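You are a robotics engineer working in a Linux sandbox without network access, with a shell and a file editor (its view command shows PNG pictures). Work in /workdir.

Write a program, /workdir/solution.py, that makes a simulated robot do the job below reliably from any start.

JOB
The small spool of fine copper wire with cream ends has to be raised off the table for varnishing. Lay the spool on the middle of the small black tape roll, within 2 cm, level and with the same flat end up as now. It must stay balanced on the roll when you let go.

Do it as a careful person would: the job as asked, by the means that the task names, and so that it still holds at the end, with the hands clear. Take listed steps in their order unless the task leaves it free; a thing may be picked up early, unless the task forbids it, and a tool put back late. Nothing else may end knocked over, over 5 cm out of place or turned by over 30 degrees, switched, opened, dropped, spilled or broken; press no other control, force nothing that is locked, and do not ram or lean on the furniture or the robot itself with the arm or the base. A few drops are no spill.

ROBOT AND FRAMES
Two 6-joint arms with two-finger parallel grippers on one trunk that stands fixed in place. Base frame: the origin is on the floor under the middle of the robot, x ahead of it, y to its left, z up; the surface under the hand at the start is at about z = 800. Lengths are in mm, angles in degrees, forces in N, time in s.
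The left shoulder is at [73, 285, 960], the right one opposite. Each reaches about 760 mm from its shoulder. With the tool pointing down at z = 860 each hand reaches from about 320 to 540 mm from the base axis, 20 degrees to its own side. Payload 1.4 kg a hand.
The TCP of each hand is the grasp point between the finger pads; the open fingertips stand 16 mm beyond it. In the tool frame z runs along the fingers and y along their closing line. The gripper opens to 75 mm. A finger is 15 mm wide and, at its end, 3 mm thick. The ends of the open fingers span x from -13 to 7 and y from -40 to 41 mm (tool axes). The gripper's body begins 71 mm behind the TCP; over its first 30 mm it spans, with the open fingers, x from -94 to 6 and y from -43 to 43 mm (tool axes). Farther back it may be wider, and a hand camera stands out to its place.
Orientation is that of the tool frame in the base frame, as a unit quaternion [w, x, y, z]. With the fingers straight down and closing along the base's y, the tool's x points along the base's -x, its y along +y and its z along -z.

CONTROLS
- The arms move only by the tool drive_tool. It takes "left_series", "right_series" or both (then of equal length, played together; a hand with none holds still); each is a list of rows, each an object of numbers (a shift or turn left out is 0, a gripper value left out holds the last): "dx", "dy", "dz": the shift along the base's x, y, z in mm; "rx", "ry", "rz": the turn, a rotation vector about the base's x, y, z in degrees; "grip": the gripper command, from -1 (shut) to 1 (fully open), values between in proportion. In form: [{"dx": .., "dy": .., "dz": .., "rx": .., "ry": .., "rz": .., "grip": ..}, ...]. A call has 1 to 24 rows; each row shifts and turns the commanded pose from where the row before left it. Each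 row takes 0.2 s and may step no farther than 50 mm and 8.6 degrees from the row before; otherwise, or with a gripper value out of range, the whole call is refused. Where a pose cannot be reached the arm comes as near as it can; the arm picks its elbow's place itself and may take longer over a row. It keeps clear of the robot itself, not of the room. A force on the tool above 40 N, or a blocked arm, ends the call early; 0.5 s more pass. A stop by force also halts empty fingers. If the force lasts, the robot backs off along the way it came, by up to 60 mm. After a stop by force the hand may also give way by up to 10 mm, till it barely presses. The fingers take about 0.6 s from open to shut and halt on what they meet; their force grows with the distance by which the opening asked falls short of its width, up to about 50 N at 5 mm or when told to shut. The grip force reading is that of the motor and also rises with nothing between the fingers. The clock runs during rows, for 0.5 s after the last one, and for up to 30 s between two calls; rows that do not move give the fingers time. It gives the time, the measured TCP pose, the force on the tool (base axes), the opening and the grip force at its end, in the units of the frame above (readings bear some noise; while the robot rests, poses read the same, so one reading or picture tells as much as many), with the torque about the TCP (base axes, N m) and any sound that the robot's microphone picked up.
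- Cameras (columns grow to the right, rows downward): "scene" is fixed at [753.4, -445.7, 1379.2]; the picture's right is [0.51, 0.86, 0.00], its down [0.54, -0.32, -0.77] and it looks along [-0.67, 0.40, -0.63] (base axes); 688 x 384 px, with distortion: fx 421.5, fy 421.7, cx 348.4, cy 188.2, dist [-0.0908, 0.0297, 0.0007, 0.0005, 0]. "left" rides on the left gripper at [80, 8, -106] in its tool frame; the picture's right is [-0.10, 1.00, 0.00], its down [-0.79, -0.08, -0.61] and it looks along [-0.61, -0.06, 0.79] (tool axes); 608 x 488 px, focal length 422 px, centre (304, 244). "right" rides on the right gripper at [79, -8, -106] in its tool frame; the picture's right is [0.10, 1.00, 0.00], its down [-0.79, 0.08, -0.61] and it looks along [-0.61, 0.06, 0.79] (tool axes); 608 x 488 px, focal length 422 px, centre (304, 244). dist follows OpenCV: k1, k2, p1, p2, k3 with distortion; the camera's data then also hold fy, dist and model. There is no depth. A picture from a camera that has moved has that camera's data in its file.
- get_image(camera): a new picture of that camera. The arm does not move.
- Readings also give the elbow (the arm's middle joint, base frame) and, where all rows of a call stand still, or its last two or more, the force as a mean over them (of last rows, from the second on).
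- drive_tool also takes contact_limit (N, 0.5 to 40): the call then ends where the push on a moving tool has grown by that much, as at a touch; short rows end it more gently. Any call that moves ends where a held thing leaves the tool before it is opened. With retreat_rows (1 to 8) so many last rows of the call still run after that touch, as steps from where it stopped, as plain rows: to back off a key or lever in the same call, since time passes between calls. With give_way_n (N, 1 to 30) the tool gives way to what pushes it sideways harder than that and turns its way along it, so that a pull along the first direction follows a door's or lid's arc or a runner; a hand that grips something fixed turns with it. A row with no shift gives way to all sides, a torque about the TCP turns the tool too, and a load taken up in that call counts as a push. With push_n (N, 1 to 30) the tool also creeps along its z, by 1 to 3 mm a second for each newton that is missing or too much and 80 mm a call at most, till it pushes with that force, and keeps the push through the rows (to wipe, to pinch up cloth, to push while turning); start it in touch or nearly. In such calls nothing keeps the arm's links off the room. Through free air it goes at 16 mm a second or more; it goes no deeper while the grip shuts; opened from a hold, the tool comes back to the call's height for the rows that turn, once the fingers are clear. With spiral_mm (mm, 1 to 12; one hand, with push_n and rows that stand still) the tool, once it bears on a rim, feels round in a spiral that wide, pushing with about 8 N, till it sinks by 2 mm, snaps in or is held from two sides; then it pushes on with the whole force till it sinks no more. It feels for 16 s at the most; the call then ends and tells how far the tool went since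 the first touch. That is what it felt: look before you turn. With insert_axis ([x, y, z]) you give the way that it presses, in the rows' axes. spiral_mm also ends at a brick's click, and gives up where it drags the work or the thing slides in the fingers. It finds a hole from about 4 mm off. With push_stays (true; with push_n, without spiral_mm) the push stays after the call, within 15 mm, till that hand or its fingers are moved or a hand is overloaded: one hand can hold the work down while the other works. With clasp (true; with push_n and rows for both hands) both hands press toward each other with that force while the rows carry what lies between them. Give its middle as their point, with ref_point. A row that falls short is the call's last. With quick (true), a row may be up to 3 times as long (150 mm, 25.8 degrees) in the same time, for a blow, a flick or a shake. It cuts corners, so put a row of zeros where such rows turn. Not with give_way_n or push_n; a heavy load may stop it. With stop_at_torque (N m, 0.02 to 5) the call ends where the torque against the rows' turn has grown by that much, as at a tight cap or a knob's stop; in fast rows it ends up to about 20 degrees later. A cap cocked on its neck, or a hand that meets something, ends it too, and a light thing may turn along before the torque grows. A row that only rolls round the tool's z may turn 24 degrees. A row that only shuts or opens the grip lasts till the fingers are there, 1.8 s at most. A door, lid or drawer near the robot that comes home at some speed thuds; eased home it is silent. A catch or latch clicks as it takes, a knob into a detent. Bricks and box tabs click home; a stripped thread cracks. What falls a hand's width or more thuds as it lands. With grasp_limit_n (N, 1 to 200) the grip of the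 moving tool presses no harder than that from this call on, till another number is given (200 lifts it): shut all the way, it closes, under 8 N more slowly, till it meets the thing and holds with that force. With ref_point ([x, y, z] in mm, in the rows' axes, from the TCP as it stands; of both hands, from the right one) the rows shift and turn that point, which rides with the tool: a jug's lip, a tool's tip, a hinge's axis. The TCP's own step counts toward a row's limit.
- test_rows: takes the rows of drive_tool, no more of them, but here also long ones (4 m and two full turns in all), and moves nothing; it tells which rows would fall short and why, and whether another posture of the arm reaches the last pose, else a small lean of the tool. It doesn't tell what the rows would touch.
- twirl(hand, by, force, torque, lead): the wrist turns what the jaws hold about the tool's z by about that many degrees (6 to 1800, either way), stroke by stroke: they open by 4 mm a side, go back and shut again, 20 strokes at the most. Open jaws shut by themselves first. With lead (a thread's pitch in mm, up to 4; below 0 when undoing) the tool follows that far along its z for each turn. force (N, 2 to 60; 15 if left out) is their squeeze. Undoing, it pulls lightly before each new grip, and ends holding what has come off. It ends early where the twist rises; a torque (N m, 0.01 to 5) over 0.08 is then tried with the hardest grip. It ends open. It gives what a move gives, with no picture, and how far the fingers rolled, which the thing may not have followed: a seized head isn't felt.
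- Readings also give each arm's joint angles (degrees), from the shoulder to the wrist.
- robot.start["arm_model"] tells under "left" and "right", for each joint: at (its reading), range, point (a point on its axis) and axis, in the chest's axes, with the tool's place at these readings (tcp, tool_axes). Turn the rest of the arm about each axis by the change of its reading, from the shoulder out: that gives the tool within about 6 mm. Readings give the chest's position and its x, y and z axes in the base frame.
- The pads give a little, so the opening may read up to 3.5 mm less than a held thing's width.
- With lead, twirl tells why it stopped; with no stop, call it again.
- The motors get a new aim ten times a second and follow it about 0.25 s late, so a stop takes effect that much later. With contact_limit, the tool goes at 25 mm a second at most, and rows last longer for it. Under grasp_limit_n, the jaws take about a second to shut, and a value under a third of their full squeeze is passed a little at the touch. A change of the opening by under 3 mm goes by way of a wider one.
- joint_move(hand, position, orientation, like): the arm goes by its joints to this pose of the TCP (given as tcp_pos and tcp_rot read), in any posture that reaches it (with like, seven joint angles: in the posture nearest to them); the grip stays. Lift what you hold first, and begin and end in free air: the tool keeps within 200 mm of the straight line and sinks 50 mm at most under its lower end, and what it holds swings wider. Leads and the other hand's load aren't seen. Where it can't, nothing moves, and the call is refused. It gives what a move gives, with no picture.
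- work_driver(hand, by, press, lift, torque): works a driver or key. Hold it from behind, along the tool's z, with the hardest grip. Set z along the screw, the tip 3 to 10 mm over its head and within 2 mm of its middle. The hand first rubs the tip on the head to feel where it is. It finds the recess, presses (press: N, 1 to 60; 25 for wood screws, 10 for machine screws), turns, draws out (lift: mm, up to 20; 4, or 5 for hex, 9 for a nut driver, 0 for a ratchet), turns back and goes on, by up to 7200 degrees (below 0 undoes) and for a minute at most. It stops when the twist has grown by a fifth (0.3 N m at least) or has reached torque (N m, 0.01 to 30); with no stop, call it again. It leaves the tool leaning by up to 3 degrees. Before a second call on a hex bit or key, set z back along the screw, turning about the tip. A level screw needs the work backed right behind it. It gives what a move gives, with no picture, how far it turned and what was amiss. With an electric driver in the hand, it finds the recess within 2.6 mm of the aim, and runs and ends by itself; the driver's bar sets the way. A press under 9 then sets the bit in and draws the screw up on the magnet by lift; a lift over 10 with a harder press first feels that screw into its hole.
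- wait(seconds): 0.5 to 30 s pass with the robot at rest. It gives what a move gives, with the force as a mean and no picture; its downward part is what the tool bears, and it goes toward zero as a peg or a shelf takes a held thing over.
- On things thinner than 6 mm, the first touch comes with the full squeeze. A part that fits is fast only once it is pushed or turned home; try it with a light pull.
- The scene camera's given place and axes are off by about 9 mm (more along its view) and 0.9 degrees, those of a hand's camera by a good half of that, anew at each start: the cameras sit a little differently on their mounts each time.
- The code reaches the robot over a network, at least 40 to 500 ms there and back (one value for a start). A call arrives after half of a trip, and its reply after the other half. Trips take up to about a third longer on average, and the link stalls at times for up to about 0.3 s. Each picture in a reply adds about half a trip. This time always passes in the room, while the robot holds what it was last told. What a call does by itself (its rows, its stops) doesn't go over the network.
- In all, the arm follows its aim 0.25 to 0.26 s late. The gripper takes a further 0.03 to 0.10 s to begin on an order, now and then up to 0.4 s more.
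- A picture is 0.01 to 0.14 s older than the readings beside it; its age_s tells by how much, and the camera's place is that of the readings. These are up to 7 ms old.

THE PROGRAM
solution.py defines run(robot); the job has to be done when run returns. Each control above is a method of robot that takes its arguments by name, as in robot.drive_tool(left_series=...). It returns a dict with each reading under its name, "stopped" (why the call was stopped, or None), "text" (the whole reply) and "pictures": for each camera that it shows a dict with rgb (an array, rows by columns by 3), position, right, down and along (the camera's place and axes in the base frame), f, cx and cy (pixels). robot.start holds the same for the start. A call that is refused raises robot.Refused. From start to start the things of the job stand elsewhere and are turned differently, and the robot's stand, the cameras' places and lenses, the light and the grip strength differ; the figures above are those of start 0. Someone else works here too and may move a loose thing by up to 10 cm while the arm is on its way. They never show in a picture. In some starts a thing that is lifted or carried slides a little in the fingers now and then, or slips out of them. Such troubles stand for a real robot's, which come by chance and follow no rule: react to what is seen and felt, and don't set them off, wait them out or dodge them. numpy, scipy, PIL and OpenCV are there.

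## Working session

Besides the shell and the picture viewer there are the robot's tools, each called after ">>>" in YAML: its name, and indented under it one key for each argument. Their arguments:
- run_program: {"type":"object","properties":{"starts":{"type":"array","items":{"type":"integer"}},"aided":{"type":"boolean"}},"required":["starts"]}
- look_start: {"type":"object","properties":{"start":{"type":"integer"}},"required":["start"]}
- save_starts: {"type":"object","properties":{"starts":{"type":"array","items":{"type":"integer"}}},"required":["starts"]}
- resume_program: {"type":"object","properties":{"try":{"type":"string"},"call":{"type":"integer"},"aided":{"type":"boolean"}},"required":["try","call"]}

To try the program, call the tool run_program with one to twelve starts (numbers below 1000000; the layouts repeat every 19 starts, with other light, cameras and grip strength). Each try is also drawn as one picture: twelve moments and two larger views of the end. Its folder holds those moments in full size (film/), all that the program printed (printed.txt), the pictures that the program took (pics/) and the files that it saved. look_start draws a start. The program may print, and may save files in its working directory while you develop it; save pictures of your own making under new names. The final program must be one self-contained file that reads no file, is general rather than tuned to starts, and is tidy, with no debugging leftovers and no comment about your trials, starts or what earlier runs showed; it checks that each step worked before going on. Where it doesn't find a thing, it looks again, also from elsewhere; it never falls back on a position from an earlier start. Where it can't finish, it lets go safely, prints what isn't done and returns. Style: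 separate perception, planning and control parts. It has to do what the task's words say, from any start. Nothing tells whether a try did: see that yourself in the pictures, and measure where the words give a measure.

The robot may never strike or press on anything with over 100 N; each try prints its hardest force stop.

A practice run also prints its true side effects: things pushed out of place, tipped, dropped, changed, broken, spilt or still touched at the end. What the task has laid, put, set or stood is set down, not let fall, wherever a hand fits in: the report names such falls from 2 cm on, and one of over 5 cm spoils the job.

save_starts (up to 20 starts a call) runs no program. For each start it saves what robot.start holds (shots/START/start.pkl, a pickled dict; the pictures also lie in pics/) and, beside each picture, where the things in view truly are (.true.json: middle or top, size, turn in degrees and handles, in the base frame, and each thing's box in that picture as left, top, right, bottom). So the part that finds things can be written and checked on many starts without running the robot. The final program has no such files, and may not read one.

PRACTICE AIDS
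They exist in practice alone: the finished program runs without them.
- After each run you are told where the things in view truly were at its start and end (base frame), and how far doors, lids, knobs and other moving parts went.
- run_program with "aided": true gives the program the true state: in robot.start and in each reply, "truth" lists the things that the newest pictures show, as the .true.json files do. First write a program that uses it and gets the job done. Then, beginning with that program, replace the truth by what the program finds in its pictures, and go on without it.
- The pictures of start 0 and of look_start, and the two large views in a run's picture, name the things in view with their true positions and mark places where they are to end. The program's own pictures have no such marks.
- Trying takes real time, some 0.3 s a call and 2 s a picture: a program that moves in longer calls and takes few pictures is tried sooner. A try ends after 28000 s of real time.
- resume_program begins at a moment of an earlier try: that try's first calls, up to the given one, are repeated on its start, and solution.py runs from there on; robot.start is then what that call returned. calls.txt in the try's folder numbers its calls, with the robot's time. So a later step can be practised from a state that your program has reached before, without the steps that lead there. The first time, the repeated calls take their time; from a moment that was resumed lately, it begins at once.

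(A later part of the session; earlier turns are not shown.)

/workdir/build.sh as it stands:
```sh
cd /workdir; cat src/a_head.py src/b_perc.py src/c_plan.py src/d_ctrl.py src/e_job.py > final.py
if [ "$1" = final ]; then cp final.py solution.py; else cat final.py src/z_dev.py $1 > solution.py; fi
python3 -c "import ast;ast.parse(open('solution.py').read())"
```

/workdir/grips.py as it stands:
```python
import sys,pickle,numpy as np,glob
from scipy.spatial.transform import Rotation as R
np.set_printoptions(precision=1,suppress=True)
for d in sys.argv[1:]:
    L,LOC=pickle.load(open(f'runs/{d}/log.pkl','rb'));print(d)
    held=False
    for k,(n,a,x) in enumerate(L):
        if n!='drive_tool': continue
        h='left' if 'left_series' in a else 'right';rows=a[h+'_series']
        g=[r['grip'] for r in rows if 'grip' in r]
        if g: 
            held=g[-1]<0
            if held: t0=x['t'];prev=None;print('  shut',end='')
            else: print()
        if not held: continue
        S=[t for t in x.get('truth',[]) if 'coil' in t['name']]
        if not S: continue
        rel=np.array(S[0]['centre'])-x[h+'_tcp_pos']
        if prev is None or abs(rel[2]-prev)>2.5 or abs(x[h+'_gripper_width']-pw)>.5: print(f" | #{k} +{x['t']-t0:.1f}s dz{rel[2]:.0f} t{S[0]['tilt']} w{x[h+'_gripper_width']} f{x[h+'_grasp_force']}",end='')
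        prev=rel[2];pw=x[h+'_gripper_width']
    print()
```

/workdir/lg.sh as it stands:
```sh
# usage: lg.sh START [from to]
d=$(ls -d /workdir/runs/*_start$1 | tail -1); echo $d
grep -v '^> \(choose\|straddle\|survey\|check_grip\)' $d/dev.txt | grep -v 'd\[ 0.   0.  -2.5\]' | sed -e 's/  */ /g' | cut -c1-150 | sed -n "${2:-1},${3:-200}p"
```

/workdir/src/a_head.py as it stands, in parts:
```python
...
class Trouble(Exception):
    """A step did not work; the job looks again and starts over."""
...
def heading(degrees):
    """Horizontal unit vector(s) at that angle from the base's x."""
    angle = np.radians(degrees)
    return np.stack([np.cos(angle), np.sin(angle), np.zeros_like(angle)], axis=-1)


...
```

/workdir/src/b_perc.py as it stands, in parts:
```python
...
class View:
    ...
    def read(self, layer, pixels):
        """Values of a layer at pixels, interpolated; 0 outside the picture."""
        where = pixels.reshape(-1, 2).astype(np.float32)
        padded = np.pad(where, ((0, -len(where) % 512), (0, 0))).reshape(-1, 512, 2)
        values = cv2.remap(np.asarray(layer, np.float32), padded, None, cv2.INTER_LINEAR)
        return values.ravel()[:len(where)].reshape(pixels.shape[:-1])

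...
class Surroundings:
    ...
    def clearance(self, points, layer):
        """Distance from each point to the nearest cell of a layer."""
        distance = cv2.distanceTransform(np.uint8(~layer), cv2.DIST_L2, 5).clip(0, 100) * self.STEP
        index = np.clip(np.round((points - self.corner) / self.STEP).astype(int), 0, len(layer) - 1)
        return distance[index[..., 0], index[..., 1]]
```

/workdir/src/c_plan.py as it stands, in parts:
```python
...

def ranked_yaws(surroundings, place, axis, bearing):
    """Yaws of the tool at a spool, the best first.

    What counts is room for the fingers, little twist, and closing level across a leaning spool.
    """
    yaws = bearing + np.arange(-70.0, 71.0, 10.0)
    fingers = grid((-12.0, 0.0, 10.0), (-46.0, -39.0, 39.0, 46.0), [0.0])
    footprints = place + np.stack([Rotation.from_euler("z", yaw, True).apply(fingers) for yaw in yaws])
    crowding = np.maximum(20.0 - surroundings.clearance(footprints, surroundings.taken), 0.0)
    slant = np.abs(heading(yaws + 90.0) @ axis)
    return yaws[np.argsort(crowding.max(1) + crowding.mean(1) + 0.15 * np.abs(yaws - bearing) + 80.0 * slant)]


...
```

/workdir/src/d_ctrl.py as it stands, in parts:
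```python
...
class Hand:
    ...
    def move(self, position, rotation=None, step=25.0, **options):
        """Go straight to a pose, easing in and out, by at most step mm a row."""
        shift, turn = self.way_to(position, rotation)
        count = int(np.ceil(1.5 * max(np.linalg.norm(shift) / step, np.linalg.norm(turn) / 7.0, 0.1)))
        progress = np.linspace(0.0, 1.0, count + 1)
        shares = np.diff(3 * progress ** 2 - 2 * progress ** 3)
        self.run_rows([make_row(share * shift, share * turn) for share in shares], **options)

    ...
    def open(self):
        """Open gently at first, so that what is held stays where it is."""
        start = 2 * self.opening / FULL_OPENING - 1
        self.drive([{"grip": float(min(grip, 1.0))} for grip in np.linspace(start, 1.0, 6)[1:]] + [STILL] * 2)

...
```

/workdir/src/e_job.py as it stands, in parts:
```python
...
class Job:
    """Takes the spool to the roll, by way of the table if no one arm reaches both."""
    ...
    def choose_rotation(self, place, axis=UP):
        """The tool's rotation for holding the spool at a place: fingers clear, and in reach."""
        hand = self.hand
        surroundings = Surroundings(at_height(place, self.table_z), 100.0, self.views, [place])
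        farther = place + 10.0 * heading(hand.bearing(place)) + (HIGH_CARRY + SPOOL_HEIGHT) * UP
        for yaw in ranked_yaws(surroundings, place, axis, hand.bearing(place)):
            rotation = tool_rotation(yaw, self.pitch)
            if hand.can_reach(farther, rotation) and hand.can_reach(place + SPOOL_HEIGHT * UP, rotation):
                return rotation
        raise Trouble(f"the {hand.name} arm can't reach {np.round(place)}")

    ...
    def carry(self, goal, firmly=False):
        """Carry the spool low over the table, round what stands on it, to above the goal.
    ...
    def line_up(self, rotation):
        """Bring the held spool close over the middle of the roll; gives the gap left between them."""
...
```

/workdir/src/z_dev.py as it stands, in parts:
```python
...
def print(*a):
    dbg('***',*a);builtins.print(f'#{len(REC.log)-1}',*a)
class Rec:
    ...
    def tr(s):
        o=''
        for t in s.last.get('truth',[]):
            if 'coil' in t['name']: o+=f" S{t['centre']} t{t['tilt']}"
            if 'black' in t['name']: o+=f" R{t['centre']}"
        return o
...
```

>>> run_program:
  starts: [8,4,13]
  aided: true

```text
start 8: the program ran to its end; ended at 88 s after 62 calls; force stops 0; side effects: none; picture: runs/011_start8/film.png
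truly, at the start (base frame, mm): copper crossover coil middle [443.0, 58.0, 813.0], turned -88.0 degrees; small black tape roll middle [315.0, 76.0, 807.0], turned 83.0 degrees; blue tape roll middle [382.0, -150.0, 818.0], turned -90.0 degrees; maple glue block middle [620.0, 50.0, 816.0], turned 0.0 degrees; sanding block middle [645.0, -150.0, 815.0], turned -114.0 degrees; bamboo glue block middle [660.0, -25.0, 816.0], turned -62.0 degrees; green trigger clamp jaw middle [732.0, 243.0, 814.0], slid to 120.0 (shut 0.0, open 150.0); sponge middle [625.0, 478.0, 816.0]; green trigger clamp release button middle [737.0, 181.0, 814.0], slid to -0.0 (shut 0.0, open 5.0); green trigger clamp middle [685.0, 290.0, 817.0], turned -90.0 degrees
truly, at the end (base frame, mm): copper crossover coil middle [317.0, 74.0, 828.0], turned -18.0 degrees; small black tape roll middle [315.0, 76.0, 807.0], turned 83.0 degrees; blue tape roll middle [382.0, -150.0, 818.0], turned -90.0 degrees; maple glue block middle [620.0, 50.0, 816.0], turned 0.0 degrees; bamboo glue block middle [660.0, -25.0, 816.0], turned -62.0 degrees; sanding block middle [645.0, -150.0, 815.0], turned -114.0 degrees
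truly, parts that move: green trigger clamp jaw slides from 0 (shut) to 150 (open) mm: 120 at the start, 120 to 120 on the way, 120 at the end; green trigger clamp release button slides from 0 (shut) to 5 (open) mm: -0 at the start, -0 to -0 on the way, -0 at the end
#17 Trouble: the left arm was stopped: stopped in row 3 (left hand): the held thing left the tool; the commanded pose is now the measured one.
#62 Done: the spool lies on the tape roll, 2.8 mm off the roll's middle and tilted by 0.9 degrees.

start 4: the program ran to its end; ended at 76 s after 56 calls; force stops 0; side effects: none; picture: runs/011_start4/film.png
truly, at the start (base frame, mm): copper crossover coil middle [417.0, 87.0, 813.0], turned 63.0 degrees; small black tape roll middle [291.0, -263.0, 807.0], turned 23.0 degrees; blue tape roll middle [350.0, -351.0, 818.0], turned -90.0 degrees; sanding block middle [545.0, -200.0, 815.0], turned -114.0 degrees; sponge middle [525.0, 428.0, 816.0]; short walnut brace middle [550.0, -320.0, 815.0], turned -74.0 degrees; bamboo glue block middle [560.0, -75.0, 816.0], turned -62.0 degrees; grey water bowl middle [540.0, 548.0, 830.0], turned -90.0 degrees; maple glue block middle [520.0, 0.0, 816.0], turned 0.0 degrees; green trigger clamp middle [585.0, 240.0, 817.0], turned -90.0 degrees; bamboo panel middle [695.0, -185.0, 809.0], turned -90.0 degrees; plywood offcut middle [660.0, 462.0, 811.0], turned -99.0 degrees; blue shop rag middle [601.0, -494.0, 801.0]; green trigger clamp jaw middle [632.0, 193.0, 814.0], slid to 120.0 (shut 0.0, open 150.0); scrap tray middle [695.0, 460.0, 815.0], turned 0.0 degrees; glue dish middle [680.0, 0.0, 817.0], turned -90.0 degrees
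truly, at the end (base frame, mm): copper crossover coil middle [290.0, -264.0, 828.0], turned 39.0 degrees; small black tape roll middle [291.0, -263.0, 807.0], turned 23.0 degrees; blue tape roll middle [350.0, -351.0, 818.0], turned -90.0 degrees; sponge middle [525.0, 428.0, 816.0]; sanding block middle [545.0, -200.0, 815.0], turned -114.0 degrees; short walnut brace middle [550.0, -320.0, 815.0], turned -74.0 degrees; grey water bowl middle [540.0, 548.0, 830.0], turned -90.0 degrees; green trigger clamp middle [585.0, 240.0, 817.0], turned -90.0 degrees; bamboo glue block middle [560.0, -75.0, 816.0], turned -62.0 degrees; maple glue block middle [520.0, 0.0, 816.0], turned 0.0 degrees; plywood offcut middle [660.0, 462.0, 811.0], turned -99.0 degrees; blue shop rag middle [601.0, -494.0, 801.0]; green trigger clamp jaw middle [632.0, 193.0, 814.0], slid to 120.0 (shut 0.0, open 150.0); scrap tray middle [695.0, 460.0, 815.0], turned 0.0 degrees; bamboo panel middle [695.0, -185.0, 809.0], turned -90.0 degrees
truly, parts that move: green trigger clamp jaw slides from 0 (shut) to 150 (open) mm: 120 at the start, 120 to 120 on the way, 120 at the end; green trigger clamp trigger turns from 0 (shut) to 22 (open) degrees: -0 at the start, -0 to -0 on the way, -0 at the end; green trigger clamp release button slides from 0 (shut) to 5 (open) mm: -0 at the start, -0 to -0 on the way, -0 at the end
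#8 Trouble: the spool has been moved.
#56 Done: the spool lies on the tape roll, 1.4 mm off the roll's middle and tilted by 0.1 degrees.

start 13: the program ran to its end; ended at 52 s after 47 calls; force stops 0; side effects: none; picture: runs/011_start13/film.png
truly, at the start (base frame, mm): copper crossover coil middle [429.0, 100.0, 813.0], turned -29.0 degrees; small black tape roll middle [461.0, -204.0, 807.0], turned -98.0 degrees; front parallel clamp handle middle [313.0, 627.0, 844.0], turned to 0.0 degrees (shut -2880.0, open 2880.0); blue tape roll middle [450.0, -299.0, 818.0], turned -90.0 degrees; side parallel clamp jaw middle [220.0, 724.0, 886.0], slid to 626.3 (shut 0.0, open 660.0); long trigger clamp jaw middle [263.0, 729.0, 1078.0], slid to 444.8 (shut 0.0, open 610.0); front parallel clamp jaw middle [270.0, 726.0, 844.0], slid to 444.9 (shut 0.0, open 600.0); side parallel clamp handle middle [122.0, 768.0, 887.0], turned to -0.0 degrees (shut -2880.0, open 2880.0); sponge middle [625.0, 428.0, 816.0]; short trigger clamp middle [234.0, 816.0, 843.0], turned -54.0 degrees; sanding block middle [645.0, -200.0, 815.0], turned -114.0 degrees; maple glue block middle [620.0, 0.0, 816.0], turned 0.0 degrees; bamboo glue block middle [660.0, -75.0, 816.0], turned -62.0 degrees; grey water bowl middle [640.0, 548.0, 830.0], turned -90.0 degrees; short walnut brace middle [650.0, -320.0, 815.0], turned -74.0 degrees; short trigger clamp jaw middle [190.0, 815.0, 774.0], slid to 217.8 (shut 0.0, open 300.0)
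truly, at the end (base frame, mm): copper crossover coil middle [464.0, -204.0, 828.0], turned -23.0 degrees; blue tape roll middle [450.0, -299.0, 818.0], turned -90.0 degrees; sanding block middle [645.0, -200.0, 815.0], turned -114.0 degrees; front parallel clamp handle middle [313.0, 627.0, 844.0], turned to 0.0 degrees (shut -2880.0, open 2880.0); bamboo glue block middle [660.0, -75.0, 816.0], turned -62.0 degrees; maple glue block middle [620.0, 0.0, 816.0], turned 0.0 degrees; side parallel clamp jaw middle [220.0, 724.0, 886.0], slid to 626.3 (shut 0.0, open 660.0); long trigger clamp jaw middle [263.0, 729.0, 1078.0], slid to 444.8 (shut 0.0, open 610.0); front parallel clamp jaw middle [270.0, 726.0, 844.0], slid to 444.9 (shut 0.0, open 600.0); bamboo panel middle [795.0, -185.0, 809.0], turned -90.0 degrees; side parallel clamp handle middle [122.0, 768.0, 887.0], turned to -0.0 degrees (shut -2880.0, open 2880.0); sponge middle [625.0, 428.0, 816.0]; short trigger clamp middle [234.0, 816.0, 843.0], turned -54.0 degrees; grey water bowl middle [640.0, 548.0, 830.0], turned -90.0 degrees; glue dish middle [780.0, 0.0, 817.0], turned -90.0 degrees; short trigger clamp jaw middle [190.0, 815.0, 774.0], slid to 217.8 (shut 0.0, open 300.0)
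truly, parts that move: front parallel clamp handle turns from -2880 (shut) to 2880 (open) degrees: 0 at the start, 0 to 0 on the way, 0 at the end; side parallel clamp jaw slides from 0 (shut) to 660 (open) mm: 626.3 at the start, 626.3 to 626.3 on the way, 626.3 at the end; long trigger clamp jaw slides from 0 (shut) to 610 (open) mm: 444.8 at the start, 444.8 to 444.8 on the way, 444.8 at the end; front parallel clamp jaw slides from 0 (shut) to 600 (open) mm: 444.9 at the start, 444.9 to 444.9 on the way, 444.9 at the end; side parallel clamp handle turns from -2880 (shut) to 2880 (open) degrees: -0 at the start, -0 to -0 on the way, -0 at the end; short trigger clamp jaw slides from 0 (shut) to 300 (open) mm: 217.8 at the start, 217.8 to 217.8 on the way, 217.8 at the end; green trigger clamp release button slides from 0 (shut) to 5 (open) mm: -0 at the start, -0 to -0 on the way, -0 at the end; green trigger clamp jaw slides from 0 (shut) to 150 (open) mm: 120 at the start, 120 to 120 on the way, 120 at the end
#47 Done: the spool lies on the tape roll, 2.2 mm off the roll's middle and tilted by 1.1 degrees.
```

```bash
cd /workdir; sh lg.sh 8 28 90 | cut -c1-125; python3 grips.py $(ls runs | grep '^011') | grep -v '^$'; grep -h way runs/011*/dev.txt
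```

```text
/workdir/runs/011_start8
> pick_up
 yaw off 0 pitch 20
#27 t41.1 l d[ 32.6 -21.5 -63.5] -> [417.5, 78.2, 869.2] F[-2.3, 1.5, 1] w75.0 S[434, 62, 813] t0 R[315, 76, 807] 
 #28 spool: [437.7 64.5 797. ] axis [ 0.5 -0.3] like 0.87 sup 0.90
#29 t43.7 l d[ 9.9 -7.3 -28.1] -> [426.6, 72.2, 840.3] F[-3, 2, 0.8] w75.0 S[434, 62, 813] t0 R[315, 76, 807] 
 #30 spool: [438.1 63.9 797.7] axis [ 0.1 -0.3] like 0.84 sup 0.86
#31 t46.0 l d[ 8.3 -6.5 -23.1] -> [436.2, 64.8, 818.1] F[-3.6, 3.3, -0.2] w75.0 S[434, 62, 813] t0 R[315, 76, 807] 
 #32 spool: [437.5 63.2 798.1] axis [ 0.1 -0.3] like 0.83 sup 0.83
#33 t49.6 l d[0. 0. 0.] -> [438.3, 63.2, 818.7] F[-2.11, 1.48, 0.93] w52.5 S[435, 64, 813] t0 R[315, 76, 807] 
 #34 spool: [437.9 64.1 798.4] axis [ 0.1 -0.1] like 0.83 sup 0.93
#35 t51.8 l d[ 0. 0. 26.1] -> [430.4, 67.8, 826.1] F[0.4, 0.1, -4.8] w52.5 S[427, 69, 819] t2 R[315, 76, 807] 
#36 t53.2 l d[ 0. 0. 19.9] -> [431, 67.6, 846.2] F[0.7, 0.2, -4.1] w52.5 S[427, 68, 840] t2 R[315, 76, 807] 
 grip [ 7.9 0.7 18.8] [-20.2 -0.2 -53.6] mount [-3.2 0.7 9.9] lean [ 1. -1.2 -0. ]
> lay_on_roll
> carry
 yaw off 70 pitch 20
 way [[430, 69, 29], [321, 76, 29]]
 #39 spool: [429.8 68.7 825.9] axis [ 1.9 -1.2] like 0.89 sup 0.95
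 top [-1.2 0.3 -5.6]
#40 t57.8 l d[-108.9 8.3 -1.5] -> [326.4, 73, 853] F[2.3, -1.9, -1.9] w52.4 S[321, 67, 844] t4 R[315, 76, 807] 
> line_up
 #41 spool: [326.4 71.7 830.9] axis [-4.4 0.1] like 0.91 sup 0.97
 #41 tape roll: [319.6 81.2 799.2] axis [ 0.1 -0.2] like 0.47 sup 0.74
#42 t59.8 l d[-5.1 9.5 -0.1] -> [320.1, 83.3, 854.3] F[-3.4, 2.8, -2.7] w52.4 S[313, 76, 846] t0 R[315, 76, 807] 
 #43 spool: [318.5 82.5 832.2] axis [-0.6 -0.5] like 0.85 sup 0.94
 #43 tape roll: [320.5 82.4 799. ] axis [ 0.2 -0.2] like 0.50 sup 0.66
 #56 spool: [322. 80. 814.2] axis [-1.2 0.3] like 0.88 sup 0.95
> let_go
#57 t80.1 l d[0. 0. 0.] -> [323.2, 81.2, 836.5] F[-0.34, 0.14, -0.06] w75.4 S[317, 74, 828] t0 R[315, 76, 807] 
#58 t82.3 l d[-13.1 -9.8 47.3] -> [309.4, 73.9, 871.4] F[0.1, 0.1, -1.8] w75.4 S[317, 74, 828] t0 R[315, 76, 807] 
> check_result
 #60 spool: [321.9 80. 814.3] axis [-0.7 -0.5] like 0.90 sup 0.90
> recover
#62 t87.8 l d[ 0. 0. 58.4] -> [310.3, 73.4, 929.5] F[-1.3, 2.5, -2.3] w75.4 S[317, 74, 828] t0 R[315, 76, 807] 
*** Done: the spool lies on the tape roll, 2.8 mm off the roll's middle and tilted by 0.9 degrees.
011_start13
  shut | #13 +0.0s dz-16 t0 w52.7 f14.4
011_start4
  shut | #25 +0.0s dz-6 t0 w53.0 f14.6
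011_start8
  shut | #14 +0.0s dz-5 t0 w52.8 f15.4 | #17 +4.6s dz-40 t0 w34.4 f0.0
  shut | #33 +0.0s dz-6 t0 w52.5 f15.1 | #40 +8.2s dz-9 t4 w52.4 f14.4
   way [[421, 106, 45], [432, 30, 45], [444, -46, 45], [455, -123, 29], [466, -199, 29]]
   way [[410, 12, 29], [382, -57, 29], [353, -126, 29], [324, -194, 29], [296, -263, 29]]
   way [[430, 69, 29], [321, 76, 29]]
```

```bash
cd /workdir; cat > ed.py <<'E'
def sub(p,*pairs):
    p='/workdir/src/'+p;s=open(p).read()
    for a,b in pairs:
        assert s.count(a)==1,(p,a,s.count(a))
        s=s.replace(a,b)
    open(p,'w').write(s)
def between(p,a,b,new):
    p='/workdir/src/'+p;s=open(p).read();i=s.index(a);j=s.index(b,i) if b else len(s)
    open(p,'w').write(s[:i]+new+s[j:])
E
python3 - <<'E'
from ed import *
sub('c_plan.py',("def ranked_yaws(surroundings, place, axis, bearing):","def ranked_yaws(surroundings, obstacles, place, axis, bearing):"),("clearance(footprints, surroundings.taken)","clearance(footprints, obstacles)"))
sub('e_job.py',("        farther = place +","        obstacles = surroundings.tall if place is self.places[Roll] else surroundings.taken\n        farther = place +"),("ranked_yaws(surroundings, place,","ranked_yaws(surroundings, obstacles, place,"))
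E
cat > src/x_lean.py <<'E'
_lay=Job.lay_on_roll
BAD=[]
def lay(self):
    if BAD: return _lay(self)
    BAD.append(1)
    rng=np.random.default_rng(int(abs(self.robot.start['left_tcp_pos'][0])*10))
    a,r=rng.uniform(-180,180),rng.uniform(19,30)
    rot=self.carry(self.places[Roll]);self.line_up(rot)
    self.hand.move(self.hand.position+r*heading(a))
    self.hand.open();print('TEST drop',round(a),round(r),REC.tr())
    raise Trouble('test')
Job.lay_on_roll=lay
E
sh build.sh src/x_lean.py
```

```text
(no output)
```

>>> run_program:
  starts: [14,15,18]
  aided: true

```text
start 14: the program ran to its end; ended at 80 s after 72 calls; force stops 0; side effects: black tape was pushed out of place; picture: runs/012_start14/film.png
truly, at the start (base frame, mm): copper crossover coil middle [396.0, 153.0, 813.0], turned -80.0 degrees; small black tape roll middle [375.0, 15.0, 807.0], turned -40.0 degrees; blue tape roll middle [391.0, -200.0, 818.0], turned -90.0 degrees; maple glue block middle [620.0, 0.0, 816.0], turned 0.0 degrees; front parallel clamp handle middle [313.0, 627.0, 844.0], turned to 0.0 degrees (shut -2880.0, open 2880.0); bamboo glue block middle [660.0, -75.0, 816.0], turned -62.0 degrees; sanding block middle [645.0, -200.0, 815.0], turned -114.0 degrees
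truly, at the end (base frame, mm): copper crossover coil middle [452.0, -82.0, 828.0], turned -116.0 degrees; small black tape roll middle [454.0, -81.0, 807.0], turned -48.0 degrees; blue tape roll middle [391.0, -200.0, 818.0], turned -90.0 degrees; maple glue block middle [620.0, 0.0, 816.0], turned 0.0 degrees; bamboo glue block middle [660.0, -75.0, 816.0], turned -62.0 degrees; sanding block middle [645.0, -200.0, 815.0], turned -114.0 degrees; short walnut brace middle [650.0, -320.0, 815.0], turned -74.0 degrees; bamboo panel middle [795.0, -185.0, 809.0], turned -90.0 degrees; green trigger clamp jaw middle [732.0, 193.0, 814.0], slid to 120.0 (shut 0.0, open 150.0)
truly, parts that move: front parallel clamp handle turns from -2880 (shut) to 2880 (open) degrees: 0 at the start, 0 to 0 on the way, 0 at the end; green trigger clamp release button slides from 0 (shut) to 5 (open) mm: -0 at the start, -0 to -0 on the way, -0 at the end; green trigger clamp jaw slides from 0 (shut) to 150 (open) mm: 120 at the start, 120 to 120 on the way, 120 at the end
#28 TEST drop 123 22  S[369.0, 18.0, 813.0] t0 R[452.0, -79.0, 807.0]
#28 Trouble: test.
#72 Done: the spool lies on the tape roll, 2.8 mm off the roll's middle and tilted by 0.4 degrees.

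start 15: the program ran to its end; ended at 150 s after 92 calls; force stops 0; side effects: black tape was pushed out of place; picture: runs/012_start15/film.png
truly, at the start (base frame, mm): copper crossover coil middle [429.0, 97.0, 813.0], turned 89.0 degrees; small black tape roll middle [498.0, 139.0, 807.0], turned -161.0 degrees; blue tape roll middle [450.0, -66.0, 818.0], turned -90.0 degrees; maple glue block middle [620.0, 50.0, 816.0], turned 0.0 degrees; sanding block middle [645.0, -150.0, 815.0], turned -114.0 degrees; bamboo glue block middle [660.0, -25.0, 816.0], turned -62.0 degrees
truly, at the end (base frame, mm): copper crossover coil middle [411.0, 119.0, 828.0], turned 105.0 degrees; small black tape roll middle [411.0, 120.0, 807.0], turned -167.0 degrees; blue tape roll middle [450.0, -66.0, 818.0], turned -90.0 degrees; maple glue block middle [620.0, 50.0, 816.0], turned 0.0 degrees; bamboo glue block middle [660.0, -25.0, 816.0], turned -62.0 degrees; green trigger clamp jaw middle [732.0, 243.0, 814.0], slid to 120.0 (shut 0.0, open 150.0); sanding block middle [645.0, -150.0, 815.0], turned -114.0 degrees; glue dish middle [780.0, 50.0, 817.0], turned -90.0 degrees; green trigger clamp middle [685.0, 290.0, 817.0], turned -90.0 degrees; sponge middle [625.0, 478.0, 816.0]
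truly, parts that move: green trigger clamp jaw slides from 0 (shut) to 150 (open) mm: 120 at the start, 120 to 120 on the way, 120 at the end; green trigger clamp release button slides from 0 (shut) to 5 (open) mm: -0 at the start, -0 to -0 on the way, -0 at the end; green trigger clamp trigger turns from 0 (shut) to 22 (open) degrees: -0 at the start, -0 to -0 on the way, -0 at the end
#9 Trouble: the spool has been moved.
#46 TEST drop 26 21  S[526.0, 142.0, 813.0] t0 R[411.0, 120.0, 807.0]
#46 Trouble: test.
#92 Done: the spool lies on the tape roll, 1.4 mm off the roll's middle and tilted by 0.1 degrees.

start 18: the program ran to its end; ended at 234 s after 189 calls; force stops 0; side effects: none; picture: runs/012_start18/film.png
truly, at the start (base frame, mm): copper crossover coil middle [442.0, 155.0, 813.0], turned -138.0 degrees; small black tape roll middle [410.0, 15.0, 807.0], turned 73.0 degrees; blue tape roll middle [432.0, -200.0, 818.0], turned -90.0 degrees; maple glue block middle [570.0, 0.0, 816.0], turned 0.0 degrees; sponge middle [575.0, 428.0, 816.0]; green trigger clamp middle [635.0, 240.0, 817.0], turned -90.0 degrees; green trigger clamp jaw middle [682.0, 193.0, 814.0], slid to 120.0 (shut 0.0, open 150.0); bamboo glue block middle [610.0, -75.0, 816.0], turned -62.0 degrees; green trigger clamp release button middle [687.0, 131.0, 814.0], slid to -0.0 (shut 0.0, open 5.0); sanding block middle [595.0, -200.0, 815.0], turned -114.0 degrees; green trigger clamp trigger middle [734.0, 151.0, 813.0], turned to -0.0 degrees (shut 0.0, open 22.0); front parallel clamp handle middle [263.0, 627.0, 844.0], turned to 0.0 degrees (shut -2880.0, open 2880.0)
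truly, at the end (base frame, mm): copper crossover coil middle [429.0, 10.0, 828.0], turned 176.0 degrees; small black tape roll middle [426.0, 12.0, 807.0], turned 70.0 degrees; maple glue block middle [570.0, 0.0, 816.0], turned 0.0 degrees; bamboo glue block middle [610.0, -75.0, 816.0], turned -62.0 degrees; blue tape roll middle [432.0, -200.0, 818.0], turned -90.0 degrees; sanding block middle [595.0, -200.0, 815.0], turned -114.0 degrees; glue dish middle [730.0, 0.0, 817.0], turned -90.0 degrees; green trigger clamp jaw middle [682.0, 193.0, 814.0], slid to 120.0 (shut 0.0, open 150.0); short walnut brace middle [600.0, -320.0, 815.0], turned -74.0 degrees; bamboo panel middle [745.0, -185.0, 809.0], turned -90.0 degrees; paint brush middle [835.0, 30.0, 806.0], turned -85.0 degrees; sponge middle [575.0, 428.0, 816.0]
truly, parts that move: green trigger clamp jaw slides from 0 (shut) to 150 (open) mm: 120 at the start, 120 to 120 on the way, 120 at the end; green trigger clamp release button slides from 0 (shut) to 5 (open) mm: -0 at the start, -0 to -0 on the way, -0 at the end; green trigger clamp trigger turns from 0 (shut) to 22 (open) degrees: -0 at the start, -0 to -0 on the way, -0 at the end; front parallel clamp handle turns from -2880 (shut) to 2880 (open) degrees: 0 at the start, 0 to 0 on the way, 0 at the end
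#26 TEST drop -178 25  S[378.0, 21.0, 822.0] t21 R[414.0, 17.0, 808.0]
#26 Trouble: test.
#49 Trouble: the spool doesn't sit well in the fingers.
#86 Trouble: the spool doesn't sit well in the fingers.
#128 Trouble: the spool doesn't sit well in the fingers.
#189 Done: the spool lies on the tape roll, 3.7 mm off the roll's middle and tilted by 0.3 degrees.
```

```bash
cd /workdir; sh lg.sh 18 40 130 | grep -v 'yaw off\|^> [cl]\|way' | cut -c1-125 | head -72
```

```text
/workdir/runs/012_start18
 #32 spool: [383.1 6. 814.1] axis [-19.6 5.5] like 1.00 sup 0.88
> pick_up
#35 t46.8 l d[ 20.3 -32.9 -47.1] -> [350.7, 18.9, 887.1] F[-4.9, 6.4, 0.4] w75.2 S[378, 21, 822] t21 R[414, 17, 808] 
 #36 spool: [382.3 7. 813.9] axis [-20.6 4.8] like 0.94 sup 0.82
#37 t49.6 l d[ 10.3 -4.9 -31.1] -> [362, 12.1, 859.1] F[-1.9, 0.9, 2.3] w75.2 S[378, 21, 822] t21 R[414, 17, 808] 
 #38 spool: [383.7 9.1 814.2] axis [-20.7 4.3] like 0.90 sup 0.80
#39 t51.3 l d[ 0.4 3.8 -2.9] -> [363.1, 14.4, 856.5] F[-2.6, 1.2, 2] w75.2 S[378, 21, 822] t21 R[414, 17, 808] 
 #40 spool: [383.8 8.8 814. ] axis [-20.6 4.5] like 0.92 sup 0.81
#41 t53.7 l d[ 7.7 -2. -24.9] -> [370.3, 13.4, 831.6] F[-3.8, 2.9, 1] w75.2 S[378, 21, 822] t21 R[414, 17, 808] 
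 #42 spool: [383.3 9.4 814.2] axis [-20.4 4.2] like 0.88 sup 0.84
#43 t57.4 l d[0. 0. 0.] -> [372, 11.7, 831.5] F[-1.2, 0.59, 0.96] w52.7 S[377, 20, 822] t21 R[415, 17, 808] 
 #44 spool: [382.5 8.1 814.1] axis [-19. 7.9] like 0.96 sup 0.89
#45 t59.6 l d[ 0. 0. 29.7] -> [366, 18.6, 843.3] F[-0.2, 1.2, -3.7] w52.6 S[370, 27, 833] t18 R[415, 17, 807] 
#46 t61.0 l d[ 0. 0. 17.2] -> [366.7, 17.8, 860.8] F[0.3, 1, -4.6] w52.6 S[371, 26, 850] t18 R[415, 17, 807] 
 grip [-4.4 0.6 20.1] [ 0.9 0.1 -57.3] mount [-1.5 2. 3.2] lean [-0.3 1.9 -0. ]
 #49 spool: [376.6 14.2 842.9] axis [-17.2 6.1] like 1.00 sup 0.87
*** Trouble: the spool doesn't sit well in the fingers.
> recover
> set_down
 #53 spool: [376.7 14.1 843.2] axis [-17.2 6.1] like 1.00 sup 0.86
#54 t67.1 l d[ 5.1 0.5 -7.2] -> [375.3, 15.1, 865.1] F[-4.9, 3.5, -1.8] w52.6 S[378, 23, 857] t8 R[415, 17, 807] 
 #55 spool: [380.6 11.2 845.8] axis [-5.9 5.7] like 1.00 sup 0.89
#56 t69.6 l d[ -3.4 2.3 -28.4] -> [372.7, 16.9, 838.9] F[-0.8, 1, -1.4] w52.6 S[376, 25, 830] t5 R[415, 17, 807] 
#63 t80.2 l d[0. 0. 0.] -> [373.6, 16.6, 826.3] F[-1, 0.85, 1.18] w75.1 S[380, 23, 820] t18 R[421, 15, 808] 
#64 t82.4 l d[-3.1 3.3 49.8] -> [369.6, 20.8, 866.1] F[-1.3, 0.1, -2.5] w75.1 S[380, 23, 820] t18 R[421, 15, 808] 
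#65 t84.0 l d[ 0. 0. 63.9] -> [370.1, 20.7, 929.6] F[-0.5, -0.1, -1.7] w75.1 S[380, 23, 820] t18 R[421, 15, 808] 
 {'spool': array([377.5, 13. , 813.3]), 'tape roll': array([410.6, 2.8, 805.2])}
#66 t85.6 l d[-40.9 35.9 0.4] -> [331.1, 54.6, 935.1] F[4, -3.5, 1.3] w75.1 S[380, 23, 820] t18 R[421, 15, 808] 
 #67 spool: [383.8 8. 813.3] axis [-17.2 5.4] like 1.00 sup 0.88
#68 t87.3 l d[ 4.4 -3.1 -5.1] -> [332.5, 53.3, 934.1] F[-1.2, 0.7, 0.7] w75.1 S[380, 23, 820] t18 R[421, 15, 808] 
 #69 spool: [384.2 8.5 812.8] axis [-17.2 5.4] like 1.00 sup 0.88
> pick_up
#72 t90.3 l d[ 22.7 -33.8 -51.5] -> [355.8, 21.6, 882.2] F[-3, 4.6, -0.7] w75.1 S[380, 23, 820] t18 R[421, 15, 808] 
 #73 spool: [383.8 9.5 812.7] axis [-17.7 4.9] like 1.00 sup 0.84
#74 t92.9 l d[ 8. -5. -27.] -> [364.5, 13.7, 858] F[-0.1, 1, 0.5] w75.1 S[380, 23, 820] t18 R[421, 15, 808] 
 #75 spool: [383.9 10.4 812.8] axis [-17.6 4.6] like 0.93 sup 0.80
#76 t94.6 l d[-0.6 3.6 -2.6] -> [364.9, 14.9, 855.4] F[3.4, -3.8, 1] w75.1 S[380, 23, 820] t18 R[421, 15, 808] 
 #77 spool: [384.8 11.2 813.2] axis [-17.6 4.5] like 0.91 sup 0.81
#78 t97.0 l d[ 8.2 -0.1 -24.1] -> [372.2, 15.6, 831.6] F[-4.2, 2.6, 1.1] w75.1 S[380, 23, 820] t18 R[421, 15, 808] 
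 #79 spool: [384.5 12.1 812.9] axis [-17.4 4.4] like 0.89 sup 0.84
#80 t100.7 l d[0. 0. 0.] -> [371.5, 15.6, 830.3] F[-2.45, 1.89, 0.52] w52.9 S[380, 23, 820] t18 R[422, 16, 808] 
 #81 spool: [384.5 11.5 813. ] axis [-17.1 5.3] like 0.96 sup 0.92
#82 t102.9 l d[ 0. 0. 29.6] -> [366.1, 20.8, 844.2] F[-2, 2.4, -4.7] w52.9 S[374, 29, 834] t16 R[422, 16, 807] 
#83 t104.0 l d[ 0. 0. 15.2] -> [366.9, 20.6, 859] F[0.2, -0.6, -4] w52.9 S[374, 28, 848] t16 R[422, 16, 807] 
 grip [-6.9 1. 20.9] [ -1.8 -1.3 -57.3] mount [-1.5 2. 3.2] lean [-0.3 1.9 -0. ]
 #86 spool: [379.6 17.1 841.1] axis [-15.5 3.8] like 1.00 sup 0.91
*** Trouble: the spool doesn't sit well in the fingers.
> recover
> set_down
 #90 spool: [379.7 17. 841.5] axis [-15.6 3.7] like 1.00 sup 0.92
#91 t110.5 l d[ 5.6 1.8 -4.8] -> [376.6, 19.9, 864.6] F[-5.7, 4.4, -1.4] w52.9 S[382, 25, 856] t5 R[422, 16, 807] 
 #92 spool: [383.9 14. 844.8] axis [-3.8 3.3] like 1.00 sup 0.93
#93 t112.9 l d[ -3.6 2.6 -27.4] -> [375.2, 20.7, 839.9] F[-1, 0.7, -0.9] w52.9 S[381, 27, 831] t3 R[422, 16, 807] 
#103 t127.9 l d[0. 0. 0.] -> [375.2, 20.1, 821.9] F[-1.4, 0.98, 1.09] w74.8 S[382, 24, 820] t17 R[425, 13, 807] 
#104 t130.1 l d[-2.9 4.4 49.7] -> [368.8, 26.6, 858.9] F[-1.3, 0, -2.7] w74.8 S[382, 24, 820] t17 R[425, 13, 807] 
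#105 t131.9 l d[ 0. 0. 71.1] -> [370.3, 26, 931.1] F[-1.4, 2.4, -3.1] w74.8 S[382, 24, 820] t17 R[425, 13, 807] 
 {'spool': array([381.3, 16.1, 808.1]), 'tape roll': array([410.6, 2.8, 805.2])}
#106 t133.5 l d[-37.7 33.2 -1.1] -> [333.6, 58.1, 934.7] F[4.5, -2.6, 1.6] w74.8 S[382, 24, 820] t17 R[425, 13, 807] 
 #107 spool: [385.5 8.7 813.1] axis [-16.1 6.4] like 1.00 sup 0.89
#108 t135.1 l d[ 3.4 -6.1 -4.7] -> [334.1, 55, 932.4] F[-3.4, 3.6, -0.7] w74.8 S[382, 24, 820] t17 R[425, 13, 807] 
 #109 spool: [385.3 8.6 812.5] axis [-16. 6.4] like 1.00 sup 0.89
> pick_up
#112 t138.1 l d[ 22.7 -35. -49.9] -> [358.6, 20.5, 883] F[-2.8, 3.9, -0.2] w74.8 S[382, 24, 820] t17 R[425, 13, 807] 
 #113 spool: [385.6 10.8 812.3] axis [-16.6 5.8] like 1.00 sup 0.84
#114 t140.7 l d[ 7.5 -2.3 -28. ] -> [367.2, 14.1, 859.8] F[-0.1, -1.1, 1.7] w74.8 S[382, 24, 820] t17 R[425, 13, 807] 
 #115 spool: [386.6 12.8 811.2] axis [-16.2 5.6] like 0.89 sup 0.81
#116 t142.4 l d[ 0.1 6. -5.9] -> [367.7, 19.2, 853.3] F[-0.3, -0.5, 2.2] w74.8 S[382, 24, 820] t17 R[425, 13, 807] 
 #117 spool: [386.5 12.9 812.3] axis [-16.2 5.7] like 0.92 sup 0.81
#118 t144.8 l d[ 7.8 -2.3 -22.8] -> [373.2, 19.3, 829.2] F[-1.3, 1.2, 1.1] w74.8 S[382, 24, 820] t17 R[425, 13, 807] 
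 #119 spool: [386.5 12.7 812.5] axis [-16. 5.6] like 0.88 sup 0.84
#120 t146.4 l d[ 2.4 -2.6 1.6] -> [374.9, 18.1, 828.7] F[-2.9, 2.6, 0.6] w74.8 S[382, 24, 820] t17 R[425, 13, 807] 
```

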